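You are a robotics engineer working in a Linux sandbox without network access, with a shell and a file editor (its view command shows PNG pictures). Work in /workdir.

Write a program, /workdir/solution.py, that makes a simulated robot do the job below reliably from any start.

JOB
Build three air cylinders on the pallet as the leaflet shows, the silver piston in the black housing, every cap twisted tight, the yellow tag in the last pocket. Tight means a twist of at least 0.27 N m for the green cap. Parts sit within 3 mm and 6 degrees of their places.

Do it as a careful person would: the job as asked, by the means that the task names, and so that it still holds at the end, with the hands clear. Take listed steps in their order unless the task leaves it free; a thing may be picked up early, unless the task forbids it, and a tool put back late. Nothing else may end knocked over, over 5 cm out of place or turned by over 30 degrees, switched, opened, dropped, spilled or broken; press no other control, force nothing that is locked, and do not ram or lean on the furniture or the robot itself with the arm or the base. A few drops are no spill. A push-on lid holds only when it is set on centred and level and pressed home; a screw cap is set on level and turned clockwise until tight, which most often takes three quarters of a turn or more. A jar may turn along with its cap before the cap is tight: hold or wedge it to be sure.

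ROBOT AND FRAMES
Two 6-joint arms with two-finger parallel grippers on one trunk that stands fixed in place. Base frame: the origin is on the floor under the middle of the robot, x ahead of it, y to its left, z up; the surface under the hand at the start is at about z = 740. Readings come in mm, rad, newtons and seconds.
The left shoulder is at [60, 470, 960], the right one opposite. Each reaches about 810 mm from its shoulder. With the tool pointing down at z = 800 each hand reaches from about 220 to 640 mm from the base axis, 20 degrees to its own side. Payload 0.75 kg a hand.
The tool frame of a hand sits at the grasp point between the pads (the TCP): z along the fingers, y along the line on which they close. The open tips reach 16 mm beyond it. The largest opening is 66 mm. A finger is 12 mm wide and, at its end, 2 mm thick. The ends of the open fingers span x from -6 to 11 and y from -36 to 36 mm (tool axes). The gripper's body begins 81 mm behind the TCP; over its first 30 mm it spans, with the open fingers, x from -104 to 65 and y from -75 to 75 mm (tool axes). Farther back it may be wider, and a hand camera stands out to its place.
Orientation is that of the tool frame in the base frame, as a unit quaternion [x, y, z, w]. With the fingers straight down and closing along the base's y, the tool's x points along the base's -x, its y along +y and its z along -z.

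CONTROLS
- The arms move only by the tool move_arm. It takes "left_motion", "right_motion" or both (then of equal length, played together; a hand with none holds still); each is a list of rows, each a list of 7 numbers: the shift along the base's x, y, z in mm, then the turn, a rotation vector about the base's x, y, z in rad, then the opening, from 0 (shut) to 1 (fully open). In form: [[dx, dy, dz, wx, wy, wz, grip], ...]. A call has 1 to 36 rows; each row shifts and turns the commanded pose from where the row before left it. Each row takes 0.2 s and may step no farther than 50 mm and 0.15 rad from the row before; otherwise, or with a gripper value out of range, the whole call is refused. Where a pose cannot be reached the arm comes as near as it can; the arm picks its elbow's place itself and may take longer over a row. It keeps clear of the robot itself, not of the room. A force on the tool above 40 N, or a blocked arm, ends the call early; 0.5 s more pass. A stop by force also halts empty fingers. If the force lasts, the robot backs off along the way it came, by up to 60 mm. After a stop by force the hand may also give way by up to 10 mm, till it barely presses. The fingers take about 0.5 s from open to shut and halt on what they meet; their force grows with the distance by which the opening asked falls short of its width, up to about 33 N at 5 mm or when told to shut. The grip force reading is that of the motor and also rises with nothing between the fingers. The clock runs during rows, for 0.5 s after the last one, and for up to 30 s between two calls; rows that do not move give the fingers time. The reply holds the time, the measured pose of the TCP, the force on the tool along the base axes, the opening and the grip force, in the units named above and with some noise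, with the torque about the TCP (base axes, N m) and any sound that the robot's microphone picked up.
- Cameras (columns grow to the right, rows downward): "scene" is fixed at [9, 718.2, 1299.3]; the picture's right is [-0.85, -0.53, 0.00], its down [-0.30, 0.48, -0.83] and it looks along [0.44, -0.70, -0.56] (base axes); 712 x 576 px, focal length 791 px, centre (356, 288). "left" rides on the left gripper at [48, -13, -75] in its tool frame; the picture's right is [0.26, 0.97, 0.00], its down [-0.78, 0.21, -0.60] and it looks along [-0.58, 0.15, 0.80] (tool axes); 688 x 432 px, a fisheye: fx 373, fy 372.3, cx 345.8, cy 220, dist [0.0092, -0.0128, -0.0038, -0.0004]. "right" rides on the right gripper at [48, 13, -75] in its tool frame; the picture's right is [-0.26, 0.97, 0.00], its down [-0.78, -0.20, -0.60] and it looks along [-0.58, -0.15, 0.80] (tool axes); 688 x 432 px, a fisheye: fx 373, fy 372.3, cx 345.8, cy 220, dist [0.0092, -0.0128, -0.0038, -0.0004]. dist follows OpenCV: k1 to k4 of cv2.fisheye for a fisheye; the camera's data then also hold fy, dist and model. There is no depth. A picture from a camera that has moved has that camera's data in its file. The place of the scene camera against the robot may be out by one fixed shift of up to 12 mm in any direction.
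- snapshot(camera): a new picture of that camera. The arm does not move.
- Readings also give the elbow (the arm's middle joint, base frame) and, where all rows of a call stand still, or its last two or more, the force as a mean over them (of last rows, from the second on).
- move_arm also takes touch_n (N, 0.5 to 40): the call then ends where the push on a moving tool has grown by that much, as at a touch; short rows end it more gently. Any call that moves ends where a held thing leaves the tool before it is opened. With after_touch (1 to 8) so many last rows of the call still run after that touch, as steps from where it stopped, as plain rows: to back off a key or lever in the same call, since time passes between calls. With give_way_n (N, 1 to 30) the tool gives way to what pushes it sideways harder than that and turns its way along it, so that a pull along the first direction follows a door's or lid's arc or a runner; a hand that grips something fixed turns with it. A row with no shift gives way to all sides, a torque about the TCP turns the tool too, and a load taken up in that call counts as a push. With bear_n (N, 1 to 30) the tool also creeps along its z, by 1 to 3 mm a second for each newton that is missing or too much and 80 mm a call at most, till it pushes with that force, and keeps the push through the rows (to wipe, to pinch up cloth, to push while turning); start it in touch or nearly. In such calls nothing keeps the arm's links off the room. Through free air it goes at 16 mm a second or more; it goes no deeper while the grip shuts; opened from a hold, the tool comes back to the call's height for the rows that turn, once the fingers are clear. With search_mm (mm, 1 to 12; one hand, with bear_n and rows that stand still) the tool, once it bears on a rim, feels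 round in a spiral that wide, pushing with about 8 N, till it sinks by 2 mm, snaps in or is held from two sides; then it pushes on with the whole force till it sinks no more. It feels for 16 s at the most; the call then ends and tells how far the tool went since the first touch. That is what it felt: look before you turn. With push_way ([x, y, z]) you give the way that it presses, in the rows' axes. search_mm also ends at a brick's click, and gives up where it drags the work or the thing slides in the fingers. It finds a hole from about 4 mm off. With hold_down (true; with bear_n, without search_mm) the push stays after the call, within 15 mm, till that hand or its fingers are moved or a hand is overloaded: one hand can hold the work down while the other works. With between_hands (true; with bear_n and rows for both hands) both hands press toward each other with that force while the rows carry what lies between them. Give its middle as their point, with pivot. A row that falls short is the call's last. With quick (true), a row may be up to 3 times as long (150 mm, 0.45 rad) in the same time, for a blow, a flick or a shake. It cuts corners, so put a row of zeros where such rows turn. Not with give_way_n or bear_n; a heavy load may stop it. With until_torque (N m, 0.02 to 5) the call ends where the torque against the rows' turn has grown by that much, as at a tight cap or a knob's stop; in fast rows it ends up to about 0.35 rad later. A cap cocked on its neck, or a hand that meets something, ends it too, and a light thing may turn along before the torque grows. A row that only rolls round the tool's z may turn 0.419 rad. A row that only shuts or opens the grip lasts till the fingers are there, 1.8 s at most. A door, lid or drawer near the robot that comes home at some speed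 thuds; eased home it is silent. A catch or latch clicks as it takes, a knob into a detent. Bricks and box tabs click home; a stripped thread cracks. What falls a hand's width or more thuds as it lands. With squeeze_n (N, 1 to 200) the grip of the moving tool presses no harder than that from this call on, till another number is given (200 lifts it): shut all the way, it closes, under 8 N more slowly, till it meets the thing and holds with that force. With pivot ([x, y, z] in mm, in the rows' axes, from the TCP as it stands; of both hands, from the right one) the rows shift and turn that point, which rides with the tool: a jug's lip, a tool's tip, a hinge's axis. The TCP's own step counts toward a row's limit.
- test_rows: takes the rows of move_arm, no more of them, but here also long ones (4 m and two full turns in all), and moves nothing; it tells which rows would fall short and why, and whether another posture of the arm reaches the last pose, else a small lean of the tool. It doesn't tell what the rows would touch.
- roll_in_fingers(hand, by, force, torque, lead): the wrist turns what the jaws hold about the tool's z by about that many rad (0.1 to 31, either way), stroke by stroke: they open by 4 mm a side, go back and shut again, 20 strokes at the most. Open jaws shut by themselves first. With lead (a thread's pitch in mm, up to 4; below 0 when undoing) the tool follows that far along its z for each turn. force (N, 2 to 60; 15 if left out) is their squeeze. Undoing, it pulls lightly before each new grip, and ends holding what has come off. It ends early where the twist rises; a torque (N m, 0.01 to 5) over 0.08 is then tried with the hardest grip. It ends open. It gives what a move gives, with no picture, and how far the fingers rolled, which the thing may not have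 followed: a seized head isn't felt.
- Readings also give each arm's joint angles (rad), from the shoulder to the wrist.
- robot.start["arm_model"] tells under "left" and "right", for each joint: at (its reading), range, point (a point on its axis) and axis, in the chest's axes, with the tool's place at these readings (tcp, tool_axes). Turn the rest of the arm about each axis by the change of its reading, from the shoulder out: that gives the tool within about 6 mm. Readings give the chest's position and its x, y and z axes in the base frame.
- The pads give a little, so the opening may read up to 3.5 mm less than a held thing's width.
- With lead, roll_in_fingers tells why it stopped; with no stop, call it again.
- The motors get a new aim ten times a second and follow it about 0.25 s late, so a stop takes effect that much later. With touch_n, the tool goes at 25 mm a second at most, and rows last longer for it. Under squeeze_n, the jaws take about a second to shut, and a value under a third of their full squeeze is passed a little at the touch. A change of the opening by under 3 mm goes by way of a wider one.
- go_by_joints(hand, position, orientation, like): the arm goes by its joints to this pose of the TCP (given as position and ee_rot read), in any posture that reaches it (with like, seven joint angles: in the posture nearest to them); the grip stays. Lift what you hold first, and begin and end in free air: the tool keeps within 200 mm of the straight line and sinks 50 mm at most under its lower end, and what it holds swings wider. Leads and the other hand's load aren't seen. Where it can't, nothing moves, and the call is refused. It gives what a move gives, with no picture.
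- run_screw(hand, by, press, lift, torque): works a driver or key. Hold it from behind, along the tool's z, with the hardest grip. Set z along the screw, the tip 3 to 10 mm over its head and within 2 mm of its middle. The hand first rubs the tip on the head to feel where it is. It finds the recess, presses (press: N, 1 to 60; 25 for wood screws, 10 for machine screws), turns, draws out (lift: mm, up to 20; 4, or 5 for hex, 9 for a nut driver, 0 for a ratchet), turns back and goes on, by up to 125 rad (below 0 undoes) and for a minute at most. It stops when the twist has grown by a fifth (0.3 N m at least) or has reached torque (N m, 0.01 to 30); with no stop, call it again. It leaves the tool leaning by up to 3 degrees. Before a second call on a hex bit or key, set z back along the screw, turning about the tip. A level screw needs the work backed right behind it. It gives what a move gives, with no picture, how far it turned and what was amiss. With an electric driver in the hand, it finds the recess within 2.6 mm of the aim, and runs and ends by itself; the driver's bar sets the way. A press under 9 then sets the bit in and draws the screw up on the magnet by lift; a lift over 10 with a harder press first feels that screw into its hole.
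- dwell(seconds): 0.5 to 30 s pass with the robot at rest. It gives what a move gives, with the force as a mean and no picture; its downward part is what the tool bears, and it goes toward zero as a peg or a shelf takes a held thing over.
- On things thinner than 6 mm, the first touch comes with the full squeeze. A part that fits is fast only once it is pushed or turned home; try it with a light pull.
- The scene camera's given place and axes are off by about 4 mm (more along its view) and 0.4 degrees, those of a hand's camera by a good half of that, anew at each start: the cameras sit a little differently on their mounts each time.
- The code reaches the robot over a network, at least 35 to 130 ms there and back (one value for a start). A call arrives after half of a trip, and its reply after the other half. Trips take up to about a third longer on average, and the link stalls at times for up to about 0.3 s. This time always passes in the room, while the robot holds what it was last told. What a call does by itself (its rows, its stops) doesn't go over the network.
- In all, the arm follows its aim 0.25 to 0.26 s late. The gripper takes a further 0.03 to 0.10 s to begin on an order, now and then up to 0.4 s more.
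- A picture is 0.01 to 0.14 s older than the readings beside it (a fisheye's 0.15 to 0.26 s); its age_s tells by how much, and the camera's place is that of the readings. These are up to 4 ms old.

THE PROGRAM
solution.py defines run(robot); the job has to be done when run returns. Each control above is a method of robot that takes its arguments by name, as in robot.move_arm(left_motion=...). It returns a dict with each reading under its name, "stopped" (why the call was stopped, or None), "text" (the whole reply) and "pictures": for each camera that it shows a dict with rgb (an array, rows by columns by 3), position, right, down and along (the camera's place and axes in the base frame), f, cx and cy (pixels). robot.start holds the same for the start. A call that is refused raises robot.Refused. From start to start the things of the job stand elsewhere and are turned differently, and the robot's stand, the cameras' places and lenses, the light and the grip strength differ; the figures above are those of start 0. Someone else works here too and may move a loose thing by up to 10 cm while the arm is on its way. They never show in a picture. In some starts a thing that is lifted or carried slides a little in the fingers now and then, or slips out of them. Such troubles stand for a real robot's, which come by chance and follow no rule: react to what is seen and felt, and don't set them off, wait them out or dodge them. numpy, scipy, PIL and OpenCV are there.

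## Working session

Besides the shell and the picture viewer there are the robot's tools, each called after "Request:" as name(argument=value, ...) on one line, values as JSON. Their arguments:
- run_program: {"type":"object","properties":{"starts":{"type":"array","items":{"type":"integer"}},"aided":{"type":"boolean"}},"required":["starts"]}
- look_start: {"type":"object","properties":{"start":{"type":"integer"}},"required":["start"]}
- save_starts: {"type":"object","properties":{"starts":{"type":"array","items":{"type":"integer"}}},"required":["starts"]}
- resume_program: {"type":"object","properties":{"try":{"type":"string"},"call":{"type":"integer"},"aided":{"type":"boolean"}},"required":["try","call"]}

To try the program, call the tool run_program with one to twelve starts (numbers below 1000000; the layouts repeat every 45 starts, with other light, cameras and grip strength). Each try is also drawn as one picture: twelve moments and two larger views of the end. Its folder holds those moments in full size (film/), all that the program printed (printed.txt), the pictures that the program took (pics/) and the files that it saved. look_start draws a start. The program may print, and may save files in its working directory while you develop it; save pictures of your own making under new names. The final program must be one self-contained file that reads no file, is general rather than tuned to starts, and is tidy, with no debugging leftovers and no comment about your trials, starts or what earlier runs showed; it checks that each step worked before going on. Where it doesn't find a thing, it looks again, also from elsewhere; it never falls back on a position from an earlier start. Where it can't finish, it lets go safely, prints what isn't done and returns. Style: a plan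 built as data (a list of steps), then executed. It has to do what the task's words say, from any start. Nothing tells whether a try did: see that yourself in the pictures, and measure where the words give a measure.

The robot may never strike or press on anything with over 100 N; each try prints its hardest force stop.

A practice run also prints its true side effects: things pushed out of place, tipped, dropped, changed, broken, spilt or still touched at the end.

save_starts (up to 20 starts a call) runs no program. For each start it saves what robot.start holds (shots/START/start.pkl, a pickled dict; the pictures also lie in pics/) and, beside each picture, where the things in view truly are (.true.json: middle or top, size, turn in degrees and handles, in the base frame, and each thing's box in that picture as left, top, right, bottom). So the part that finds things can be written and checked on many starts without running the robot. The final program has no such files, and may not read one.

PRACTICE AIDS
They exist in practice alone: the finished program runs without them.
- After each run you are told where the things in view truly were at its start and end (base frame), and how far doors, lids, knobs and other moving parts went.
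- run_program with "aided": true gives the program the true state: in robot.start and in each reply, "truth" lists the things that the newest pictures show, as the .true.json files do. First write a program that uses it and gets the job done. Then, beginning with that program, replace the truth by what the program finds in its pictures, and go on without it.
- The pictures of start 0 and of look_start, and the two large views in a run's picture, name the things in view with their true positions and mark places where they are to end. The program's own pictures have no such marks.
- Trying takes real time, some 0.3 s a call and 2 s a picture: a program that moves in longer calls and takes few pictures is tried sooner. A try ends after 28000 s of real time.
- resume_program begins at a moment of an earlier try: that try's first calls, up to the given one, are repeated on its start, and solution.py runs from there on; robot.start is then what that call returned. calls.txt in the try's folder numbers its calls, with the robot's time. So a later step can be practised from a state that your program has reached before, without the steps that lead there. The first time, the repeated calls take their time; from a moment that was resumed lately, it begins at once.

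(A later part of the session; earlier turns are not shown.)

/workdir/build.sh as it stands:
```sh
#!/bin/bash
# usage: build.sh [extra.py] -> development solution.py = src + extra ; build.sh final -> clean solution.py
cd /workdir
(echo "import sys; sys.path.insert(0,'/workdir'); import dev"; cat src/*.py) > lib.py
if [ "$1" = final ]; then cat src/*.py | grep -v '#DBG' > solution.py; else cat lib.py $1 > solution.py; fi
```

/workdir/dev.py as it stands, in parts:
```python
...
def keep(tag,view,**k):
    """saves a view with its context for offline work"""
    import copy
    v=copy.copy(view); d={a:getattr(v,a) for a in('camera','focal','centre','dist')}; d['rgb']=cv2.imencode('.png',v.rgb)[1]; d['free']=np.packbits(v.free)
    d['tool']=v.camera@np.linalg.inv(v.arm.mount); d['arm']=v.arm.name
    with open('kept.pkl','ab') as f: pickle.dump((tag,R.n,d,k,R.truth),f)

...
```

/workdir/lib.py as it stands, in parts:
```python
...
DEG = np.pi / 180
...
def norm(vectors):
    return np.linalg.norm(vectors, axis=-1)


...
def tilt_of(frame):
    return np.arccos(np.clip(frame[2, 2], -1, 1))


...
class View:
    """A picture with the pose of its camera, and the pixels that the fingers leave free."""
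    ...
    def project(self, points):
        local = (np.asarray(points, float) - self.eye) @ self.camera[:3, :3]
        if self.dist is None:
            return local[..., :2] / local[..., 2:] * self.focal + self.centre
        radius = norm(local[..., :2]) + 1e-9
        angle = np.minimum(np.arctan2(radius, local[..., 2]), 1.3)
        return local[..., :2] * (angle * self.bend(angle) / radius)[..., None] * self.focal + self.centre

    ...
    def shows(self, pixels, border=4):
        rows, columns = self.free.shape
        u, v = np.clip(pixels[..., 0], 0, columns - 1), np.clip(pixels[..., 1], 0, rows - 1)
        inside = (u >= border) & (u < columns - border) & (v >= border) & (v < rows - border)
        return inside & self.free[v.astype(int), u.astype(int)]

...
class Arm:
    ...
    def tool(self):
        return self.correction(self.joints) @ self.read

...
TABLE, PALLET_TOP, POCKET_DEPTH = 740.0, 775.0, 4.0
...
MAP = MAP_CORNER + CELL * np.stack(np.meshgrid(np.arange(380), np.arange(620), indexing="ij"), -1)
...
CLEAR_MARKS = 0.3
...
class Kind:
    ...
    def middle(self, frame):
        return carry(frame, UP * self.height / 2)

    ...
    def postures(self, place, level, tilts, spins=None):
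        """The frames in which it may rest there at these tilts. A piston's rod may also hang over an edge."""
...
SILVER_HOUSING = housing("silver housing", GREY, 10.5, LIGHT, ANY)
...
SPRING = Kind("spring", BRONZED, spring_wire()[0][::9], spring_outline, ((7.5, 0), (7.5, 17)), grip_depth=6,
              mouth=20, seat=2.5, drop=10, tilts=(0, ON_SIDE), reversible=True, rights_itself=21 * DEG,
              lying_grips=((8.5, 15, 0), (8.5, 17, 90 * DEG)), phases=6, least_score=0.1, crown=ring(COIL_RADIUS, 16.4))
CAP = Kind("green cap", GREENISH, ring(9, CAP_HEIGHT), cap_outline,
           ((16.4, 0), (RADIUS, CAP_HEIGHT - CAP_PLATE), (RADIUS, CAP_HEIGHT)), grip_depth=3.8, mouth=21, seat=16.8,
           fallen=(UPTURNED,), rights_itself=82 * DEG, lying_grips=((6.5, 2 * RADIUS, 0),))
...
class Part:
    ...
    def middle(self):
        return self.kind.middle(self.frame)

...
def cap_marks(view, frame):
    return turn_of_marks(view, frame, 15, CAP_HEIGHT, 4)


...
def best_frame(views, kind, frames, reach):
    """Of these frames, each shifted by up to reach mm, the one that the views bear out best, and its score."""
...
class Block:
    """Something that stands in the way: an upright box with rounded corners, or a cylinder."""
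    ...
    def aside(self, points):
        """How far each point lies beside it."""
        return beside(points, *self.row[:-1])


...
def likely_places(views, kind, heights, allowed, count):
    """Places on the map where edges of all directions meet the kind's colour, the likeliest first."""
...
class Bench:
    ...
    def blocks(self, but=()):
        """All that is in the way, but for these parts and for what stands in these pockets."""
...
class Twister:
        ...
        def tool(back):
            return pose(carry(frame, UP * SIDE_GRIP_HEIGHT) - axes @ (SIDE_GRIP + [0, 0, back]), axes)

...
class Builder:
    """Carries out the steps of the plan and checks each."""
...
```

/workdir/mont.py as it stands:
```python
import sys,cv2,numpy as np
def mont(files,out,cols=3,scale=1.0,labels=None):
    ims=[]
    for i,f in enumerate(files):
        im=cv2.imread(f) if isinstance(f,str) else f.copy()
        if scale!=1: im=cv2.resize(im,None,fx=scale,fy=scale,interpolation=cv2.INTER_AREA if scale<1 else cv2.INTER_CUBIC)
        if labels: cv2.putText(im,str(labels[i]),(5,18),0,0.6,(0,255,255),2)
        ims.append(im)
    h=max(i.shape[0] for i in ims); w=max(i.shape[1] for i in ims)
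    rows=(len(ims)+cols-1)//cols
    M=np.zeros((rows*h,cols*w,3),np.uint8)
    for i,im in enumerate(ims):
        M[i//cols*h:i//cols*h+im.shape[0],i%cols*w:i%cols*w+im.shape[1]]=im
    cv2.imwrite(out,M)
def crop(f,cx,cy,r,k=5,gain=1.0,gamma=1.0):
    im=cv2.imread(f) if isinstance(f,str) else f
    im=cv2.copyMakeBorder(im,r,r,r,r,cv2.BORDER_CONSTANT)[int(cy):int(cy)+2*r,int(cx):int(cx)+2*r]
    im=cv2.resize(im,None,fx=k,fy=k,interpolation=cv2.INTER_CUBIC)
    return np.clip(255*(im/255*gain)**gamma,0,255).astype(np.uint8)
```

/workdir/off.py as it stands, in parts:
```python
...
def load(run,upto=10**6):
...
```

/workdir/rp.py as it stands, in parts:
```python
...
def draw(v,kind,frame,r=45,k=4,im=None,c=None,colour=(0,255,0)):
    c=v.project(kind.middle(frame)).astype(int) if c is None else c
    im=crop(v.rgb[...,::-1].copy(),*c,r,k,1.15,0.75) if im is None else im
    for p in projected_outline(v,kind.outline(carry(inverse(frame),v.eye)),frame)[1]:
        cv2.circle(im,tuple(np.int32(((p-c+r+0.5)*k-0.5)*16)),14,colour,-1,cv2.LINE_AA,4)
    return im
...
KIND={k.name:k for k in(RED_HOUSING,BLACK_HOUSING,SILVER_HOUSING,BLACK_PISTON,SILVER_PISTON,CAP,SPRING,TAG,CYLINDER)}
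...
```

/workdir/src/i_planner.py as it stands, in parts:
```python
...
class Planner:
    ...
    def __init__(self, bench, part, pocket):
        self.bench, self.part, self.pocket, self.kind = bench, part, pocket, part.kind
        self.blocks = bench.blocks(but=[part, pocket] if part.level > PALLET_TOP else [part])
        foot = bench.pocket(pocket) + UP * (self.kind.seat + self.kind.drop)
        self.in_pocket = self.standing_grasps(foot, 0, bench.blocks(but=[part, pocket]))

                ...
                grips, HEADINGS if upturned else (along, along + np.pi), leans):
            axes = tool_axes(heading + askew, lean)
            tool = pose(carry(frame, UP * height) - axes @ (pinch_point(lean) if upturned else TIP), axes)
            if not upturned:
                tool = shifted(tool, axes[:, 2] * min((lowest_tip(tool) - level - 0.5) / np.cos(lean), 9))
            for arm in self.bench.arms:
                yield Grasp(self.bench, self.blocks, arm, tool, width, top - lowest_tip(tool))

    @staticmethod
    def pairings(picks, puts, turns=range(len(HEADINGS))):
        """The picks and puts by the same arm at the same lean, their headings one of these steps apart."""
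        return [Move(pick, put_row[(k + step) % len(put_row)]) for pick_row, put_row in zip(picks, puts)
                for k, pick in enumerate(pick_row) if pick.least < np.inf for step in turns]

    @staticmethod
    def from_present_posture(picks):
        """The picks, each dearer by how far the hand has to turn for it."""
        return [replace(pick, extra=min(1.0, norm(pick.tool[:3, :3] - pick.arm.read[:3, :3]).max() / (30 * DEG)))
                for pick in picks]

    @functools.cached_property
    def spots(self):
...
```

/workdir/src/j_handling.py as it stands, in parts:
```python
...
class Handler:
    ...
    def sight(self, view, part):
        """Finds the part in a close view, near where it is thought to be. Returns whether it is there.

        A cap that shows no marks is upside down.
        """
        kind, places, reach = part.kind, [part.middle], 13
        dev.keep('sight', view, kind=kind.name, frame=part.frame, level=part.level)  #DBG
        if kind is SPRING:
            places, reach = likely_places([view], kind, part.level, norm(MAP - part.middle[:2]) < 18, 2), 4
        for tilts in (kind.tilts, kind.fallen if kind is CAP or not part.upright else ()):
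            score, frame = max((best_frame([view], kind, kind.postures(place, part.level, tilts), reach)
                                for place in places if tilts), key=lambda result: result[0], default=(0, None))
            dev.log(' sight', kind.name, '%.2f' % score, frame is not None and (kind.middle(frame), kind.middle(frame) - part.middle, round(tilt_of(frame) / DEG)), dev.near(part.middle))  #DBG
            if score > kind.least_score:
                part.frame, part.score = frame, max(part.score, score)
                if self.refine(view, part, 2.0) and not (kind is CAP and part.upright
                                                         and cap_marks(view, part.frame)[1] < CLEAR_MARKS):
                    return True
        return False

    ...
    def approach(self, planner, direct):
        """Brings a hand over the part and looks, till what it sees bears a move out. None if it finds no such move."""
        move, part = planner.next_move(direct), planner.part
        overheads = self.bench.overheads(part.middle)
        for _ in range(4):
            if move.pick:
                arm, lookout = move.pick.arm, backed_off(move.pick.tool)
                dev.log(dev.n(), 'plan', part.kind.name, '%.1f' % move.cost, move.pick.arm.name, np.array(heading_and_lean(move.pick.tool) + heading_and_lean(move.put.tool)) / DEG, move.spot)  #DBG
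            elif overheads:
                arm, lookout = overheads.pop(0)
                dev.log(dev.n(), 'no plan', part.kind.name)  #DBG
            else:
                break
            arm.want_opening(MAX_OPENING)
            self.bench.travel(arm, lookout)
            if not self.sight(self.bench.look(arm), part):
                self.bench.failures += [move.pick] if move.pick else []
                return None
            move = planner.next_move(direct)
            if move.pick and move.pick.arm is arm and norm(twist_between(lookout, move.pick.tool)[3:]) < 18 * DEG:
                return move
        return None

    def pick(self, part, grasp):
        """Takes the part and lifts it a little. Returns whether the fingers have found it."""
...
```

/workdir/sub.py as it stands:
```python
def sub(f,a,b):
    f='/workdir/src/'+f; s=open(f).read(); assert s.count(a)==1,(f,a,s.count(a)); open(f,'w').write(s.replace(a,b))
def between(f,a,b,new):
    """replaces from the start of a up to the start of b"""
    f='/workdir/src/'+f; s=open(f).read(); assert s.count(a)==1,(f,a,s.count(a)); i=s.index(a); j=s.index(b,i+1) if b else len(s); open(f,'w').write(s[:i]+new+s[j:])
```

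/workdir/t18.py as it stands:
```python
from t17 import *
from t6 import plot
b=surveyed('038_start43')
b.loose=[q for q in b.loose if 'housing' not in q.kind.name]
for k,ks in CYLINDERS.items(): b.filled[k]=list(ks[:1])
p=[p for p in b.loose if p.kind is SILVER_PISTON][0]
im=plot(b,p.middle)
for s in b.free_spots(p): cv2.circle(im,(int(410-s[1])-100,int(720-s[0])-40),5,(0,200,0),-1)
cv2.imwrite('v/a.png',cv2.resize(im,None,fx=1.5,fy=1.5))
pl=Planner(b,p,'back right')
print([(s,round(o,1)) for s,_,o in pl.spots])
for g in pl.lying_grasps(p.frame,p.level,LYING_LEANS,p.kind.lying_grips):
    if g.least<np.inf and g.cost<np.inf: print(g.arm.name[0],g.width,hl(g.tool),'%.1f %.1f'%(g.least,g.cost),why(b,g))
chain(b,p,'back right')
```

```bash
cd /workdir; cat > t20.py <<'E'
from rp import *
import lib,sys,pickle,time
def apart(run):
    d=pickle.load(open(f'v/apart_{run}.pkl','rb')); b=Builder(dev.Rec(None,(run,0),save=False)).bench
    b.leaflet,b.calibration.state=d['leaflet'],d['state']; b.holders=[Block(**h) for h in d['holders']]
    b.loose=[Part(KIND[k],fr,l,s) for k,fr,l,s in d['loose']]; b.wanted=[KIND[k] for k in d['wanted']]
    views=[]
    for x in d['views']:
        v=View.__new__(View); vars(v).update(x); sm=cv2.GaussianBlur(v.rgb.astype(np.float32),(0,0),0.7); v.colour=sm/np.percentile(sm.mean(2),75); v.screens=b.holders+[b.pallet_block]; views.append(v)
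    return b,views,[KIND[k] for k in d['kinds']]
if __name__=='__main__':
    ims=[]; dev.log=print
    for run,c,t in(('039_start3',[286,-91,752],180),('039_start14',[311,-72,760],90)):
        b,views,kinds=apart(run); c=np.array(c,float)
        near=sorted((v for v in views if v.shows(v.project(c),8) and norm(c-v.eye)<2*(v.eye-c)[2]),key=lambda v:norm(c-v.eye))[:4]
        k=SILVER_HOUSING
        for tl in (0,90,180): s,f=best_frame(near,k,k.postures(c,740,[tl*DEG],1),11); print(run,tl,s,k.middle(f))
        s,f=best_frame(near,k,k.postures(c,740,[t*DEG],1),11)
        ims+=[draw(v,k,f,70,3) for v in near]+[np.zeros((10,10,3),np.uint8)]*(4-len(near))
        h=np.full(MAP.shape[:2],TABLE)
        for bl in b.holders+[b.pallet_block]: h[bl.aside(MAP)<0]=bl.top
        print(likely_places(views,k,h,(MAP-b.leaflet[:2,3])@b.leaflet[:2,1]<0,30).round().tolist())
    mont(ims,'v/a.png',4)
E
python3 t20.py
```

```text
039_start3 0 0.09739693 [285.08 -91.92 752.5 ]
039_start3 90 0.30890486 [284.29 -87.59 759.9 ]
039_start3 180 0.4319139 [285.15 -91.   752.5 ]
[[370.0, 15.0], [381.0, -116.0], [454.0, -112.0], [279.0, -148.0], [267.0, -104.0], [458.0, 30.0], [504.0, 10.0], [466.0, 206.0], [190.0, -270.0], [510.0, -250.0], [234.0, -153.0], [412.0, 214.0], [522.0, 116.0], [192.0, -75.0], [194.0, -21.0], [530.0, -64.0], [514.0, -200.0], [354.0, 99.0], [519.0, 68.0], [220.0, -220.0], [260.0, 54.0], [440.0, -192.0], [345.0, 250.0], [178.0, 122.0], [328.0, 72.0], [392.0, 430.0], [177.0, 434.0], [416.0, 120.0], [438.0, 414.0], [240.0, 303.0]]
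039_start14 0 0.08838407 [320.6  -75.84 752.5 ]
039_start14 90 0.2589683 [313.66 -71.11 759.9 ]
039_start14 180 0.21204014 [311.88 -71.12 752.5 ]
[[386.0, 26.0], [387.0, -105.0], [318.0, -52.0], [352.0, 18.0], [459.0, -108.0], [192.0, -272.0], [465.0, 30.0], [572.0, -170.0], [468.0, 219.0], [564.0, -60.0], [532.0, 208.0], [528.0, -231.0], [524.0, -180.0], [336.0, 148.0], [434.0, 158.0], [417.0, -195.0], [528.0, 165.0], [354.0, 100.0], [346.0, 255.0], [180.0, -104.0], [540.0, -117.0], [568.0, -128.0], [182.0, 122.0], [246.0, 148.0], [282.0, 152.0], [268.0, 129.0], [375.0, 165.0], [232.0, -188.0], [394.0, 432.0], [180.0, 435.0]]
```

View /workdir/v/a.png

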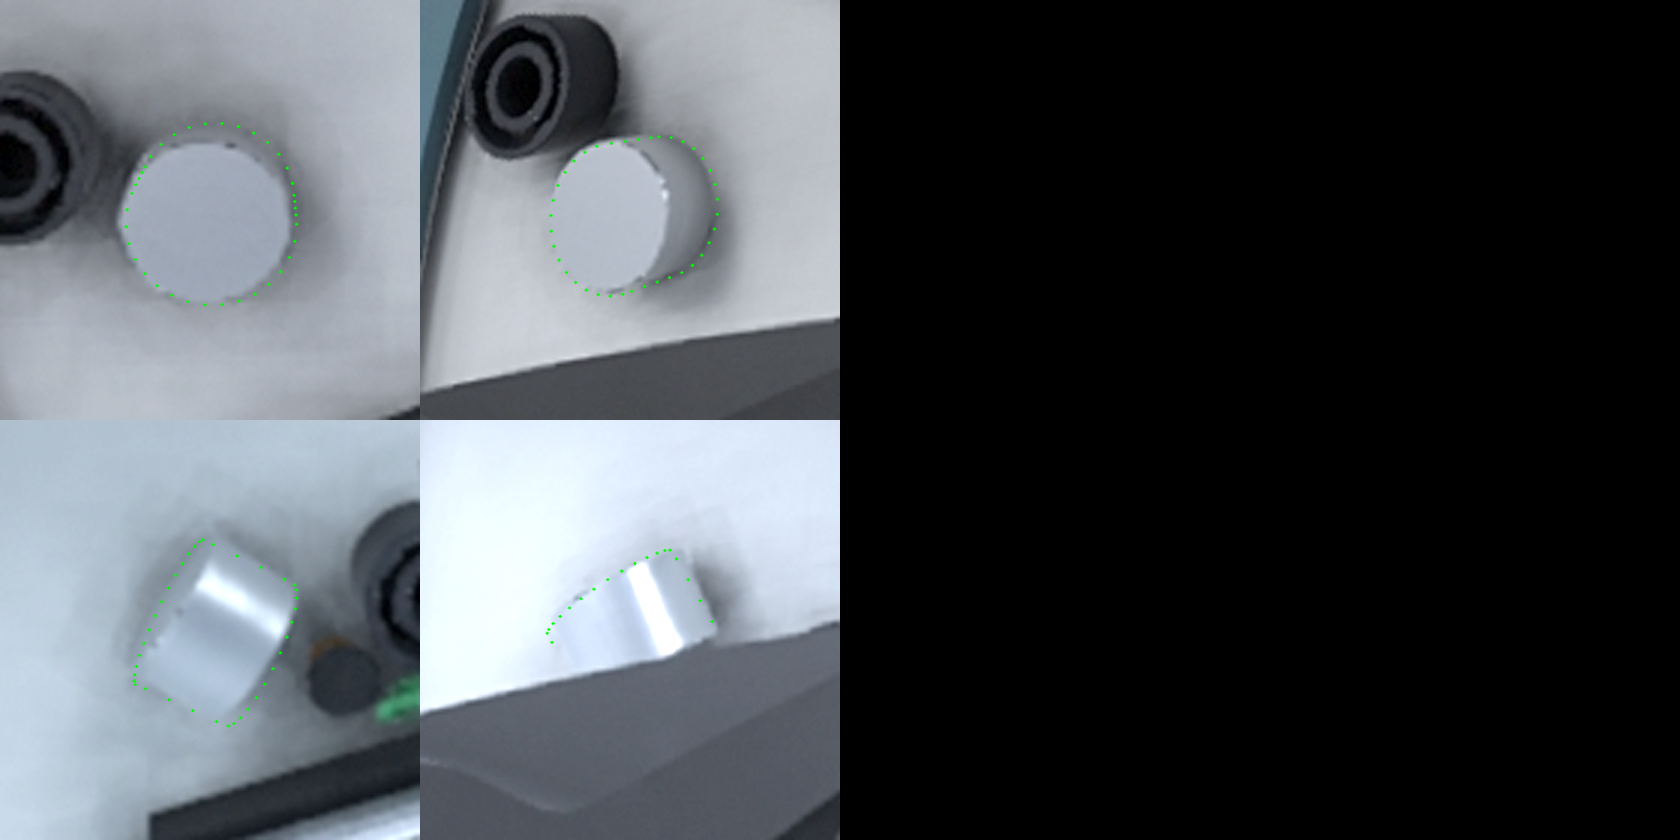

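```bash
cd /workdir; cat > e.py <<'E'
from sub import *
between('j_handling.py',"""        A cap that shows no marks is upside down.""","""    @staticmethod
    def refine""",'''        A cap that shows no marks is upside down. Which end of a fallen part is which does not show from above.
        """
        kind, places, reach = part.kind, [part.middle], 13
        dev.keep('sight', view, kind=kind.name, frame=part.frame, level=part.level)  #DBG
        if kind is SPRING:
            places, reach = likely_places([view], kind, part.level, norm(MAP - part.middle[:2]) < 18, 2), 4
        usual = [frame for place in places for frame in kind.postures(place, part.level, kind.tilts)]
        fallen = [frame for frame in kind.postures(part.middle, part.level, kind.fallen)
                  if (kind is CAP or not part.upright) and frame[:2, 2] @ part.frame[:2, 2] > -0.5]
        for frames in filter(None, (usual, fallen)):
            score, frame = best_frame([view], kind, frames, reach)
            dev.log(' sight', kind.name, '%.2f' % score, kind.middle(frame), kind.middle(frame) - part.middle, round(tilt_of(frame) / DEG), dev.near(part.middle))  #DBG
            if score > kind.least_score:
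                part.frame, part.score = frame, max(part.score, score)
                if self.refine(view, part, 2.0) and not (kind is CAP and part.upright
                                                         and cap_marks(view, part.frame)[1] < CLEAR_MARKS):
                    return True
        return False

''')
sub('j_handling.py',"""                return move
        return None
""","""                return move
            planner.inertia *= 3
        return None
""")
sub('i_planner.py',"""    @staticmethod
    def from_present_posture(picks):
        \"\"\"The picks, each dearer by how far the hand has to turn for it.\"\"\"
        return [replace(pick, extra=min(1.0, norm(pick.tool[:3, :3] - pick.arm.read[:3, :3]).max() / (30 * DEG)))
                for pick in picks]
""","""    def from_present_posture(self, picks):
        \"\"\"The picks, each dearer by how far the hand has to turn for it.\"\"\"
        turns = ((pick, norm(pick.tool[:3, :3] - pick.arm.read[:3, :3]).max()) for pick in picks)
        return [replace(pick, extra=self.inertia * min(1.0, swing / (30 * DEG))) for pick, swing in turns]
""")
sub('i_planner.py',"""        self.blocks = bench.blocks(but=[part, pocket] if""","""        self.inertia = 1.0
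        self.blocks = bench.blocks(but=[part, pocket] if""")
E
python3 e.py; ./build.sh; echo '["r40",[{}]]' > variants.json; python3 t18.py | tail -3
```

```text
    silver piston tilt 102 [463. -87. 746.] 33.6 = 10.1+0.1+23.3 right 90/10>-30/10 [267. -42. 740.] 3.5s
    silver piston tilt 102 [267. -42. 746.] 13.5 = 3.0+2.0+8.5 right 150/40>-60/-40 [267. -42. 740.] 1.8s
    silver piston tilt 0 [269. -46. 750.] 0.6 = 0.4+0.1+0.0 right 0/-10>180/-10 None 0.2s
```

Request:
run_program(starts=[31,32,33,36,37,39,40,41,34,35,38,42], aided=true)

```text
start 31: the program ran to its end; ended at 1042 s after 727 calls; force stops 0; side effects: none; picture: runs/040_start31/film.png
truly, at the start (base frame, mm): assembly pallet middle [398.0, 41.0, 757.0], turned 10.0 degrees; red housing middle [540.0, 53.0, 752.0], turned -1.0 degrees; black piston middle [329.0, -190.0, 750.0], turned -118.0 degrees; bronze spring middle [558.0, -101.0, 748.0], turned 122.0 degrees; black housing middle [258.0, -58.0, 752.0], turned -54.0 degrees; silver piston middle [469.0, -100.0, 750.0], turned 11.0 degrees; bronze spring middle [377.0, -197.0, 748.0], turned 151.0 degrees; silver housing middle [255.0, 105.0, 752.0], turned -95.0 degrees; black piston middle [454.0, -166.0, 764.0], turned 63.0 degrees; bronze spring middle [338.0, -108.0, 748.0], turned -82.0 degrees; yellow data tag middle [269.0, 226.0, 749.0], turned -72.0 degrees; green cap middle [365.0, 177.0, 765.0], turned -89.0 degrees; green cap middle [437.0, 179.0, 765.0], turned -89.0 degrees; green cap middle [509.0, 180.0, 765.0], turned -89.0 degrees; piston holder middle [390.0, -145.0, 750.0], turned -90.0 degrees; cap holder middle [437.0, 179.0, 752.0], turned -89.0 degrees
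truly, at the end (base frame, mm): assembly pallet middle [398.0, 41.0, 757.0], turned 10.0 degrees; red housing middle [332.0, 64.0, 783.0], turned 29.0 degrees; black housing middle [451.0, 87.0, 783.0], turned -58.0 degrees; silver housing middle [462.0, 18.0, 783.0], turned -8.0 degrees; yellow data tag middle [345.0, -5.0, 780.0], turned -27.0 degrees; green cap middle [332.0, 64.0, 796.0], turned -89.0 degrees; green cap middle [451.0, 87.0, 796.0], turned -28.0 degrees; green cap middle [462.0, 18.0, 796.0], turned 98.0 degrees; red t-shirt middle [483.0, 368.0, 764.0]; cap holder middle [435.0, 180.0, 752.0], turned -89.0 degrees; piston holder middle [390.0, -145.0, 750.0], turned -90.0 degrees
the cap turns but does not take; trying again
the cap has stopped without growing tighter first; trying again
the cap turns but does not take; trying again

start 32: the program ran to its end; ended at 1068 s after 673 calls; force stops 0; side effects: none; picture: runs/040_start32/film.png
truly, at the start (base frame, mm): assembly pallet middle [423.0, 2.0, 757.0], turned -92.0 degrees; red housing middle [262.0, -195.0, 752.0], turned 80.0 degrees; black piston middle [522.0, -202.0, 750.0], turned 174.0 degrees; bronze spring middle [413.0, -164.0, 748.0], turned -12.0 degrees; black housing middle [247.0, 18.0, 752.0], turned -93.0 degrees; silver piston middle [328.0, -17.0, 750.0], turned 109.0 degrees; bronze spring middle [568.0, -152.0, 748.0], turned -102.0 degrees; silver housing middle [544.0, 15.0, 752.0], turned -47.0 degrees; black piston middle [399.0, -215.0, 750.0], turned -115.0 degrees; bronze spring middle [349.0, -145.0, 762.0], turned 63.0 degrees; yellow data tag middle [282.0, 84.0, 749.0], turned 9.0 degrees; green cap middle [322.0,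 195.0, 765.0], turned -94.0 degrees; green cap middle [393.0, 189.0, 765.0], turned -94.0 degrees; green cap middle [465.0, 184.0, 765.0], turned -94.0 degrees; piston holder middle [391.0, -130.0, 750.0], turned -90.0 degrees; cap holder middle [393.0, 189.0, 752.0], turned -94.0 degrees
truly, at the end (base frame, mm): assembly pallet middle [422.0, 2.0, 757.0], turned -92.0 degrees; red housing middle [459.0, 61.0, 783.0], turned 20.0 degrees; silver housing middle [385.0, -55.0, 783.0], turned -9.0 degrees; black piston middle [386.0, -55.0, 784.0], turned -126.0 degrees; yellow data tag middle [390.0, 62.0, 780.0], turned 10.0 degrees; green cap middle [385.0, -55.0, 796.0], turned -116.0 degrees; green cap middle [454.0, -59.0, 796.0], turned -20.0 degrees; green cap middle [459.0, 61.0, 796.0], turned 138.0 degrees; red t-shirt middle [483.0, 368.0, 764.0]; cap holder middle [393.0, 189.0, 752.0], turned -94.0 degrees; piston holder middle [391.0, -130.0, 750.0], turned -90.0 degrees
fit the green cap (front right pocket): no green cap could be taken where one had been seen
the cap turns but does not take; trying again

start 33: the program ran to its end; ended at 1631 s after 1063 calls; force stops 0; side effects: ac cap0 on the floor; picture: runs/040_start33/film.png
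truly, at the start (base frame, mm): assembly pallet middle [409.0, -13.0, 757.0], turned -92.0 degrees; red housing middle [305.0, 10.0, 752.0], turned -90.0 degrees; black piston middle [551.0, -21.0, 750.0], turned -55.0 degrees; bronze spring middle [518.0, -79.0, 748.0], turned -21.0 degrees; black housing middle [237.0, -31.0, 752.0], turned -71.0 degrees; silver piston middle [314.0, -44.0, 750.0], turned -22.0 degrees; bronze spring middle [520.0, 23.0, 748.0], turned -172.0 degrees; silver housing middle [239.0, 63.0, 752.0], turned 26.0 degrees; black piston middle [288.0, -210.0, 750.0], turned -95.0 degrees; bronze spring middle [543.0, 149.0, 748.0], turned 45.0 degrees; yellow data tag middle [269.0, 183.0, 749.0], turned -93.0 degrees; green cap middle [340.0, 175.0, 765.0], turned -75.0 degrees; green cap middle [409.0, 194.0, 765.0], turned -75.0 degrees; green cap middle [479.0, 213.0, 765.0], turned -75.0 degrees; cap holder middle [409.0, 194.0, 752.0], turned -75.0 degrees; piston holder middle [390.0, -145.0, 750.0], turned -90.0 degrees
truly, at the end (base frame, mm): assembly pallet middle [409.0, -13.0, 757.0], turned -92.0 degrees; red housing middle [446.0, 45.0, 783.0], turned -94.0 degrees; black piston middle [372.0, -69.0, 784.0], turned -73.0 degrees; black housing middle [441.0, -73.0, 783.0], turned 51.0 degrees; bronze spring middle [372.0, -71.0, 786.0], turned 99.0 degrees; silver housing middle [372.0, -70.0, 783.0], turned 67.0 degrees; yellow data tag middle [269.0, 183.0, 749.0], turned -93.0 degrees; green cap middle [441.0, -73.0, 796.0], turned -108.0 degrees; green cap middle [446.0, 45.0, 796.0], turned 146.0 degrees; red t-shirt middle [483.0, 368.0, 764.0]; cap holder middle [409.0, 194.0, 752.0], turned -75.0 degrees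; piston holder middle [390.0, -145.0, 750.0], turned -90.0 degrees
the cap has stopped without growing tighter first; trying again
tighten the cylinder (front right pocket): the right arm was stopped: stopped in row 8 (right hand): the held thing left the tool; the commanded pose is now the measured one
the cap turns but does not take; trying again
the cap turns but does not take; trying again
the cap turns but does not take; trying again
the cap is not to be seen; trying again
the cap is not to be seen; trying again
the cap is not to be seen; trying again
the cap is not to be seen; trying again
the cap is not to be seen; trying again
tighten the cylinder (front right pocket): the cap is not to be seen
tighten the cylinder (front right pocket): no cylinder could be taken where one had been seen
tighten the cylinder (front right pocket): it has fallen apart
fit the green cap (front right pocket): no green cap could be taken where one had been seen
fit the green cap (front right pocket): no green cap could be taken where one had been seen
fit the green cap (front right pocket): no green cap could be taken where one had been seen
fit the green cap (front right pocket): no green cap could be taken where one had been seen
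fit the green cap (front right pocket): no green cap could be taken where one had been seen
fit the green cap (front right pocket): no green cap could be taken where one had been seen
fit the green cap (front right pocket): no green cap could be taken where one had been seen
fit the green cap (front right pocket): no green cap could be taken where one had been seen
not done: fit the green cap (front right pocket)
not done: tighten the cylinder (front right pocket)
not done: fit the yellow tag (front left pocket)

start 36: the program ran to its end; ended at 977 s after 621 calls; force stops 0; side effects: none; picture: runs/040_start36/film.png
truly, at the start (base frame, mm): assembly pallet middle [393.0, 53.0, 757.0], turned -92.0 degrees; red housing middle [223.0, 67.0, 752.0], turned -96.0 degrees; black piston middle [268.0, 12.0, 750.0], turned -78.0 degrees; bronze spring middle [520.0, 40.0, 748.0], turned -28.0 degrees; black housing middle [215.0, -17.0, 752.0], turned -79.0 degrees; silver piston middle [372.0, -58.0, 750.0], turned -10.0 degrees; bronze spring middle [433.0, -154.0, 748.0], turned -168.0 degrees; silver housing middle [353.0, 271.0, 752.0], turned -75.0 degrees; black piston middle [515.0, -118.0, 764.0], turned -155.0 degrees; bronze spring middle [524.0, 133.0, 748.0], turned -101.0 degrees; yellow data tag middle [249.0, 203.0, 749.0], turned -97.0 degrees; green cap middle [355.0, 201.0, 765.0], turned -94.0 degrees; green cap middle [427.0, 195.0, 765.0], turned -94.0 degrees; green cap middle [498.0, 190.0, 765.0], turned -94.0 degrees; cap holder middle [427.0, 195.0, 752.0], turned -94.0 degrees; piston holder middle [367.0, -92.0, 750.0], turned -93.0 degrees
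truly, at the end (base frame, mm): assembly pallet middle [393.0, 53.0, 757.0], turned -92.0 degrees; red housing middle [429.0, 113.0, 783.0], turned -97.0 degrees; bronze spring middle [356.0, -6.0, 786.0], turned -29.0 degrees; black housing middle [427.0, -7.0, 783.0], turned -171.0 degrees; silver housing middle [356.0, -6.0, 783.0], turned 118.0 degrees; yellow data tag middle [360.0, 114.0, 780.0], turned -96.0 degrees; green cap middle [429.0, 113.0, 796.0], turned -112.0 degrees; green cap middle [427.0, -7.0, 796.0], turned -168.0 degrees; green cap middle [356.0, -6.0, 796.0], turned 117.0 degrees; red t-shirt middle [433.0, 418.0, 764.0]; cap holder middle [427.0, 195.0, 752.0], turned -94.0 degrees; piston holder middle [367.0, -92.0, 750.0], turned -93.0 degrees; white breadboard middle [510.0, -623.0, 746.0], turned -90.0 degrees

start 37: the program ran to its end; ended at 1022 s after 661 calls; force stops 0; side effects: none; picture: runs/040_start37/film.png
truly, at the start (base frame, mm): assembly pallet middle [438.0, 17.0, 757.0], turned -88.0 degrees; red housing middle [246.0, -57.0, 752.0], turned -150.0 degrees; black piston middle [337.0, -32.0, 750.0], turned -134.0 degrees; bronze spring middle [552.0, -7.0, 748.0], turned 117.0 degrees; black housing middle [551.0, -77.0, 752.0], turned -39.0 degrees; silver piston middle [448.0, -103.0, 750.0], turned -34.0 degrees; bronze spring middle [427.0, -163.0, 762.0], turned -162.0 degrees; silver housing middle [289.0, 78.0, 752.0], turned 128.0 degrees; black piston middle [518.0, -150.0, 764.0], turned 146.0 degrees; bronze spring middle [563.0, -186.0, 748.0], turned -2.0 degrees; yellow data tag middle [267.0, 199.0, 749.0], turned -80.0 degrees; green cap middle [396.0, 166.0, 765.0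], turned -88.0 degrees; green cap middle [468.0, 168.0, 765.0], turned -88.0 degrees; green cap middle [540.0, 170.0, 765.0], turned -88.0 degrees; cap holder middle [468.0, 168.0, 752.0], turned -88.0 degrees; piston holder middle [374.0, -162.0, 750.0], turned -84.0 degrees
truly, at the end (base frame, mm): assembly pallet middle [437.0, 15.0, 757.0], turned -88.0 degrees; red housing middle [470.0, 75.0, 783.0], turned -45.0 degrees; silver housing middle [403.0, -46.0, 783.0], turned -157.0 degrees; yellow data tag middle [400.0, 73.0, 780.0], turned -80.0 degrees; green cap middle [473.0, -43.0, 796.0], turned -26.0 degrees; green cap middle [470.0, 75.0, 796.0], turned -166.0 degrees; green cap middle [403.0, -46.0, 796.0], turned -161.0 degrees; red t-shirt middle [483.0, 368.0, 764.0]; piston holder middle [374.0, -162.0, 750.0], turned -84.0 degrees; cap holder middle [468.0, 168.0, 752.0], turned -88.0 degrees
the cap turns but does not take; trying again

start 39: the program ran to its end; ended at 1233 s after 810 calls; force stops 0; side effects: none; picture: runs/040_start39/film.png
truly, at the start (base frame, mm): assembly pallet middle [433.0, 33.0, 757.0], turned -88.0 degrees; red housing middle [304.0, -64.0, 752.0], turned 23.0 degrees; black piston middle [362.0, -108.0, 750.0], turned 57.0 degrees; bronze spring middle [567.0, 76.0, 748.0], turned 114.0 degrees; black housing middle [558.0, -43.0, 752.0], turned 174.0 degrees; silver piston middle [506.0, -103.0, 750.0], turned -106.0 degrees; bronze spring middle [392.0, -215.0, 748.0], turned -110.0 degrees; silver housing middle [238.0, 12.0, 752.0], turned -56.0 degrees; black piston middle [550.0, 21.0, 750.0], turned 23.0 degrees; bronze spring middle [343.0, 90.0, 748.0], turned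 -86.0 degrees; yellow data tag middle [248.0, 131.0, 749.0], turned -103.0 degrees; green cap middle [340.0, 190.0, 765.0], turned -96.0 degrees; green cap middle [412.0, 183.0, 765.0], turned -96.0 degrees; green cap middle [483.0, 176.0, 765.0], turned -96.0 degrees; piston holder middle [390.0, -145.0, 750.0], turned -90.0 degrees; cap holder middle [412.0, 183.0, 752.0], turned -96.0 degrees
truly, at the end (base frame, mm): assembly pallet middle [434.0, 31.0, 757.0], turned -89.0 degrees; red housing middle [467.0, 92.0, 783.0], turned -126.0 degrees; black housing middle [470.0, -28.0, 783.0], turned -142.0 degrees; silver housing middle [400.0, -30.0, 783.0], turned 35.0 degrees; yellow data tag middle [397.0, 89.0, 780.0], turned -104.0 degrees; green cap middle [467.0, 92.0, 796.0], turned -7.0 degrees; green cap middle [400.0, -30.0, 796.0], turned -113.0 degrees; green cap middle [470.0, -28.0, 796.0], turned -39.0 degrees; red t-shirt middle [483.0, 368.0, 764.0]; cap holder middle [412.0, 183.0, 752.0], turned -96.0 degrees; piston holder middle [390.0, -145.0, 750.0], turned -90.0 degrees
the cap turns but does not take; trying again
the cap turns but does not take; trying again
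the cap turns but does not take; trying again

start 40: the program ran to its end; ended at 943 s after 609 calls; force stops 0; side effects: none; picture: runs/040_start40/film.png
truly, at the start (base frame, mm): assembly pallet middle [451.0, 43.0, 757.0], turned -89.0 degrees; red housing middle [336.0, 89.0, 752.0], turned -177.0 degrees; black piston middle [552.0, -139.0, 750.0], turned -94.0 degrees; bronze spring middle [474.0, -128.0, 748.0], turned -113.0 degrees; black housing middle [328.0, 7.0, 752.0], turned 124.0 degrees; silver piston middle [564.0, -20.0, 750.0], turned 138.0 degrees; bronze spring middle [573.0, 145.0, 748.0], turned -43.0 degrees; silver housing middle [238.0, 152.0, 752.0], turned -64.0 degrees; black piston middle [569.0, 53.0, 750.0], turned -117.0 degrees; bronze spring middle [464.0, -162.0, 748.0], turned 21.0 degrees; yellow data tag middle [254.0, 247.0, 749.0], turned -107.0 degrees; green cap middle [347.0, 234.0, 765.0], turned -105.0 degrees; green cap middle [417.0, 215.0, 765.0], turned -105.0 degrees; green cap middle [486.0, 196.0, 765.0], turned -105.0 degrees; cap holder middle [417.0, 215.0, 752.0], turned -105.0 degrees; red t-shirt middle [483.0, 418.0, 764.0]
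truly, at the end (base frame, mm): assembly pallet middle [451.0, 42.0, 757.0], turned -89.0 degrees; red housing middle [485.0, 103.0, 783.0], turned 167.0 degrees; black piston middle [418.0, -18.0, 784.0], turned -99.0 degrees; bronze spring middle [417.0, -16.0, 786.0], turned 16.0 degrees; black housing middle [487.0, -17.0, 783.0], turned 169.0 degrees; silver piston middle [488.0, -17.0, 784.0], turned 149.0 degrees; silver housing middle [418.0, -17.0, 783.0], turned 113.0 degrees; black piston middle [485.0, 104.0, 784.0], turned -76.0 degrees; yellow data tag middle [416.0, 102.0, 780.0], turned -92.0 degrees; green cap middle [418.0, -17.0, 796.0], turned -7.0 degrees; green cap middle [485.0, 103.0, 796.0], turned 21.0 degrees; green cap middle [487.0, -17.0, 796.0], turned -67.0 degrees; red t-shirt middle [483.0, 418.0, 764.0]; cap holder middle [416.0, 215.0, 752.0], turned -105.0 degrees; piston holder middle [390.0, -95.0, 750.0], turned -90.0 degrees; white breadboard middle [560.0, -623.0, 746.0], turned -90.0 degrees

start 41: the program ran to its end; ended at 1005 s after 644 calls; force stops 0; side effects: none; picture: runs/040_start41/film.png
truly, at the start (base frame, mm): assembly pallet middle [480.0, 63.0, 757.0], turned -91.0 degrees; red housing middle [620.0, 48.0, 752.0], turned 133.0 degrees; black piston middle [348.0, 86.0, 750.0], turned -70.0 degrees; bronze spring middle [369.0, 17.0, 748.0], turned 159.0 degrees; black housing middle [310.0, 28.0, 752.0], turned -83.0 degrees; silver piston middle [376.0, 165.0, 750.0], turned -109.0 degrees; bronze spring middle [597.0, 176.0, 748.0], turned 34.0 degrees; silver housing middle [278.0, 141.0, 752.0], turned -77.0 degrees; black piston middle [408.0, -102.0, 764.0],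 turned -77.0 degrees; bronze spring middle [353.0, -162.0, 748.0], turned -8.0 degrees; yellow data tag middle [292.0, 261.0, 749.0], turned -99.0 degrees; green cap middle [382.0, 241.0, 765.0], turned -76.0 degrees; green cap middle [451.0, 259.0, 765.0], turned -76.0 degrees; green cap middle [521.0, 276.0, 765.0], turned -76.0 degrees; piston holder middle [414.0, -98.0, 750.0], turned -94.0 degrees; cap holder middle [451.0, 259.0, 752.0], turned -76.0 degrees
truly, at the end (base frame, mm): assembly pallet middle [477.0, 65.0, 757.0], turned -90.0 degrees; red housing middle [512.0, 124.0, 783.0], turned -146.0 degrees; black housing middle [513.0, 4.0, 783.0], turned -171.0 degrees; silver housing middle [441.0, 6.0, 783.0], turned -167.0 degrees; yellow data tag middle [443.0, 125.0, 780.0], turned -99.0 degrees; green cap middle [441.0, 6.0, 796.0], turned 72.0 degrees; green cap middle [512.0, 124.0, 796.0], turned -125.0 degrees; green cap middle [513.0, 4.0, 796.0], turned 65.0 degrees; cap holder middle [451.0, 259.0, 752.0], turned -76.0 degrees; red t-shirt middle [533.0, 418.0, 764.0]; piston holder middle [414.0, -98.0, 750.0], turned -94.0 degrees
the cap turns but does not take; trying again

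start 34: the program ran to its end; ended at 1737 s after 1137 calls; force stops 0; side effects: none; picture: runs/040_start34/film.png
truly, at the start (base frame, mm): assembly pallet middle [435.0, 25.0, 757.0], turned -96.0 degrees; red housing middle [277.0, -11.0, 752.0], turned -105.0 degrees; black piston middle [329.0, -163.0, 764.0], turned -74.0 degrees; bronze spring middle [506.0, -105.0, 748.0], turned 90.0 degrees; black housing middle [282.0, -76.0, 752.0], turned 90.0 degrees; silver piston middle [537.0, -8.0, 750.0], turned 161.0 degrees; bronze spring middle [558.0, -39.0, 748.0], turned -112.0 degrees; silver housing middle [307.0, 79.0, 752.0], turned 173.0 degrees; black piston middle [533.0, -226.0, 744.0], turned 160.0 degrees; bronze spring middle [547.0, 138.0, 748.0], turned 60.0 degrees; yellow data tag middle [239.0, 79.0, 749.0], turned -87.0 degrees; green cap middle [334.0, 174.0, 765.0], turned -82.0 degrees; green cap middle [405.0, 184.0, 765.0], turned -82.0 degrees; green cap middle [477.0, 194.0, 765.0], turned -82.0 degrees; cap holder middle [405.0, 184.0, 752.0], turned -82.0 degrees; piston holder middle [389.0, -153.0, 750.0], turned -93.0 degrees
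truly, at the end (base frame, mm): assembly pallet middle [434.0, 25.0, 757.0], turned -95.0 degrees; red housing middle [475.0, 81.0, 783.0], turned 23.0 degrees; black housing middle [463.0, -37.0, 783.0], turned 140.0 degrees; silver housing middle [292.0, 4.0, 757.0], turned -7.0 degrees; yellow data tag middle [239.0, 79.0, 749.0], turned -87.0 degrees; green cap middle [463.0, -37.0, 796.0], turned -99.0 degrees; green cap middle [475.0, 81.0, 796.0], turned 47.0 degrees; green cap middle [292.0, 4.0, 744.0], turned 127.0 degrees; red t-shirt middle [483.0, 368.0, 764.0]; cap holder middle [405.0, 184.0, 752.0], turned -82.0 degrees; piston holder middle [389.0, -153.0, 750.0], turned -93.0 degrees
the cap turns but does not take; trying again
the cap turns but does not take; trying again
the cap turns but does not take; trying again
the cap turns but does not take; trying again
the cap turns but does not take; trying again
the cap is not to be seen; trying again
the cap is not to be seen; trying again
the cap is not to be seen; trying again
the cap is not to be seen; trying again
tighten the cylinder (front right pocket): the cap is not to be seen
tighten the cylinder (front right pocket): no cylinder could be taken where one had been seen
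tighten the cylinder (front right pocket): it has fallen apart
fit the silver housing (front right pocket): no silver housing could be taken where one had been seen
fit the silver housing (front right pocket): no silver housing could be taken where one had been seen
fit the silver housing (front right pocket): no silver housing could be taken where one had been seen
fit the silver housing (front right pocket): no silver housing could be taken where one had been seen
fit the silver housing (front right pocket): no silver housing could be taken where one had been seen
fit the silver housing (front right pocket): no silver housing could be taken where one had been seen
fit the silver housing (front right pocket): no silver housing could be taken where one had been seen
fit the silver housing (front right pocket): no silver housing could be taken where one had been seen
not done: fit the silver housing (front right pocket)
not done: refit the black piston (front right pocket)
not done: refit the spring (front right pocket)
not done: fit the green cap (front right pocket)
not done: tighten the cylinder (front right pocket)
not done: fit the yellow tag (front left pocket)

start 35: the program ran to its end; ended at 1004 s after 657 calls; force stops 0; side effects: none; picture: runs/040_start35/film.png
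truly, at the start (base frame, mm): assembly pallet middle [453.0, 101.0, 757.0], turned 164.0 degrees; red housing middle [303.0, 105.0, 752.0], turned -93.0 degrees; black piston middle [321.0, 30.0, 750.0], turned -162.0 degrees; bronze spring middle [405.0, -79.0, 748.0], turned -139.0 degrees; black housing middle [252.0, 43.0, 752.0], turned -98.0 degrees; silver piston middle [391.0, 214.0, 750.0], turned 161.0 degrees; bronze spring middle [372.0, 9.0, 747.0], turned 173.0 degrees; silver housing middle [243.0, 131.0, 752.0], turned -100.0 degrees; black piston middle [302.0, -21.0, 764.0], turned -6.0 degrees; bronze spring middle [458.0, -97.0, 748.0], turned 18.0 degrees; yellow data tag middle [297.0, 278.0, 749.0], turned -97.0 degrees; green cap middle [394.0, 286.0, 765.0], turned -95.0 degrees; green cap middle [465.0, 280.0, 765.0], turned -95.0 degrees; green cap middle [537.0, 274.0, 765.0], turned -95.0 degrees; cap holder middle [465.0, 280.0, 752.0], turned -95.0 degrees; piston holder middle [390.0, -45.0, 750.0], turned -90.0 degrees
truly, at the end (base frame, mm): assembly pallet middle [452.0, 102.0, 757.0], turned 164.0 degrees; red housing middle [498.0, 53.0, 783.0], turned 98.0 degrees; bronze spring middle [384.0, 85.0, 786.0], turned -5.0 degrees; black housing middle [384.0, 85.0, 783.0], turned -83.0 degrees; bronze spring middle [404.0, 154.0, 786.0], turned 24.0 degrees; silver housing middle [405.0, 153.0, 783.0], turned -100.0 degrees; black piston middle [405.0, 153.0, 784.0], turned -1.0 degrees; yellow data tag middle [519.0, 119.0, 780.0], turned -22.0 degrees; green cap middle [384.0, 85.0, 796.0], turned -84.0 degrees; green cap middle [405.0, 153.0, 796.0], turned 18.0 degrees; green cap middle [498.0, 53.0, 796.0], turned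 82.0 degrees; red t-shirt middle [483.0, 468.0, 764.0]; cap holder middle [464.0, 280.0, 752.0], turned -95.0 degrees; white breadboard middle [560.0, -573.0, 746.0], turned -90.0 degrees
the cap turns but does not take; trying again

start 38: the program ran to its end; ended at 1140 s after 722 calls; force stops 0; side effects: none; picture: runs/040_start38/film.png
truly, at the start (base frame, mm): assembly pallet middle [503.0, 33.0, 757.0], turned 179.0 degrees; red housing middle [593.0, -76.0, 752.0], turned 97.0 degrees; black piston middle [502.0, -208.0, 747.0], turned -173.0 degrees; bronze spring middle [375.0, -213.0, 748.0], turned 173.0 degrees; black housing middle [353.0, -35.0, 752.0], turned 172.0 degrees; silver piston middle [458.0, -203.0, 750.0], turned -117.0 degrees; bronze spring middle [351.0, -149.0, 762.0], turned 65.0 degrees; silver housing middle [337.0, 51.0, 752.0], turned -166.0 degrees; black piston middle [417.0, -128.0, 764.0], turned 160.0 degrees; bronze spring middle [570.0, -191.0, 748.0], turned 47.0 degrees; yellow data tag middle [311.0, 137.0, 749.0], turned -53.0 degrees; green cap middle [401.0, 169.0, 765.0], turned -81.0 degrees; green cap middle [472.0, 180.0, 765.0], turned -81.0 degrees; green cap middle [543.0, 191.0, 765.0], turned -81.0 degrees; cap holder middle [472.0, 180.0, 752.0], turned -81.0 degrees; piston holder middle [440.0, -145.0, 750.0], turned -90.0 degrees
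truly, at the end (base frame, mm): assembly pallet middle [503.0, 33.0, 757.0], turned 179.0 degrees; red housing middle [562.0, -4.0, 783.0], turned 37.0 degrees; bronze spring middle [442.0, -2.0, 786.0], turned 78.0 degrees; black housing middle [442.0, -1.0, 783.0], turned 141.0 degrees; silver housing middle [445.0, 70.0, 783.0], turned -168.0 degrees; yellow data tag middle [564.0, 66.0, 780.0], turned 53.0 degrees; green cap middle [562.0, -4.0, 796.0], turned 157.0 degrees; green cap middle [445.0, 70.0, 796.0], turned 73.0 degrees; green cap middle [442.0, -1.0, 796.0], turned -41.0 degrees; red t-shirt middle [533.0, 368.0, 764.0]; cap holder middle [472.0, 180.0, 752.0], turned -81.0 degrees; piston holder middle [440.0, -145.0, 750.0], turned -90.0 degrees
fit the spring (back right pocket): no spring could be taken where one had been seen
fit the spring (back right pocket): the spring is no longer under the hand
fit the spring (back right pocket): no spring could be taken where one had been seen
the cap turns but does not take; trying again

start 42: the program ran to its end; ended at 806 s after 467 calls; force stops 0; side effects: none; picture: runs/040_start42/film.png
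truly, at the start (base frame, mm): assembly pallet middle [443.0, -74.0, 757.0], turned 85.0 degrees; red housing middle [427.0, 150.0, 752.0], turned -96.0 degrees; black piston middle [470.0, -234.0, 750.0], turned 166.0 degrees; bronze spring middle [563.0, -84.0, 748.0], turned 107.0 degrees; black housing middle [302.0, -187.0, 752.0], turned 132.0 degrees; silver piston middle [370.0, -308.0, 750.0], turned 33.0 degrees; bronze spring middle [401.0, -263.0, 762.0], turned 49.0 degrees; silver housing middle [560.0, 9.0, 752.0], turned -69.0 degrees; black piston middle [566.0, -190.0, 750.0], turned 117.0 degrees; bronze spring middle [558.0, -126.0, 748.0], turned 144.0 degrees; yellow data tag middle [245.0, -77.0, 749.0], turned -27.0 degrees; green cap middle [340.0, 66.0, 765.0], turned -89.0 degrees; green cap middle [412.0, 67.0, 765.0], turned -89.0 degrees; green cap middle [484.0, 67.0, 765.0], turned -89.0 degrees; cap holder middle [412.0, 67.0, 752.0], turned -89.0 degrees; piston holder middle [429.0, -274.0, 750.0], turned -89.0 degrees
truly, at the end (base frame, mm): 
fit the spring (front right pocket): the front right pocket is not to be seen
fit the spring (front right pocket): no spring could be taken where one had been seen
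fit the spring (front right pocket): no spring could be taken where one had been seen
fit the spring (front right pocket): no spring could be taken where one had been seen
fit the spring (front right pocket): no spring could be taken where one had been seen
fit the spring (front right pocket): no spring could be taken where one had been seen
fit the spring (front right pocket): no spring could be taken where one had been seen
fit the spring (front right pocket): no spring could be taken where one had been seen
not done: fit the spring (front right pocket)
not done: fit the green cap (back left pocket)
not done: tighten the cylinder (back left pocket)
not done: fit the green cap (back right pocket)
not done: tighten the cylinder (back right pocket)
not done: fit the green cap (front right pocket)
not done: tighten the cylinder (front right pocket)
not done: fit the yellow tag (front left pocket)
```

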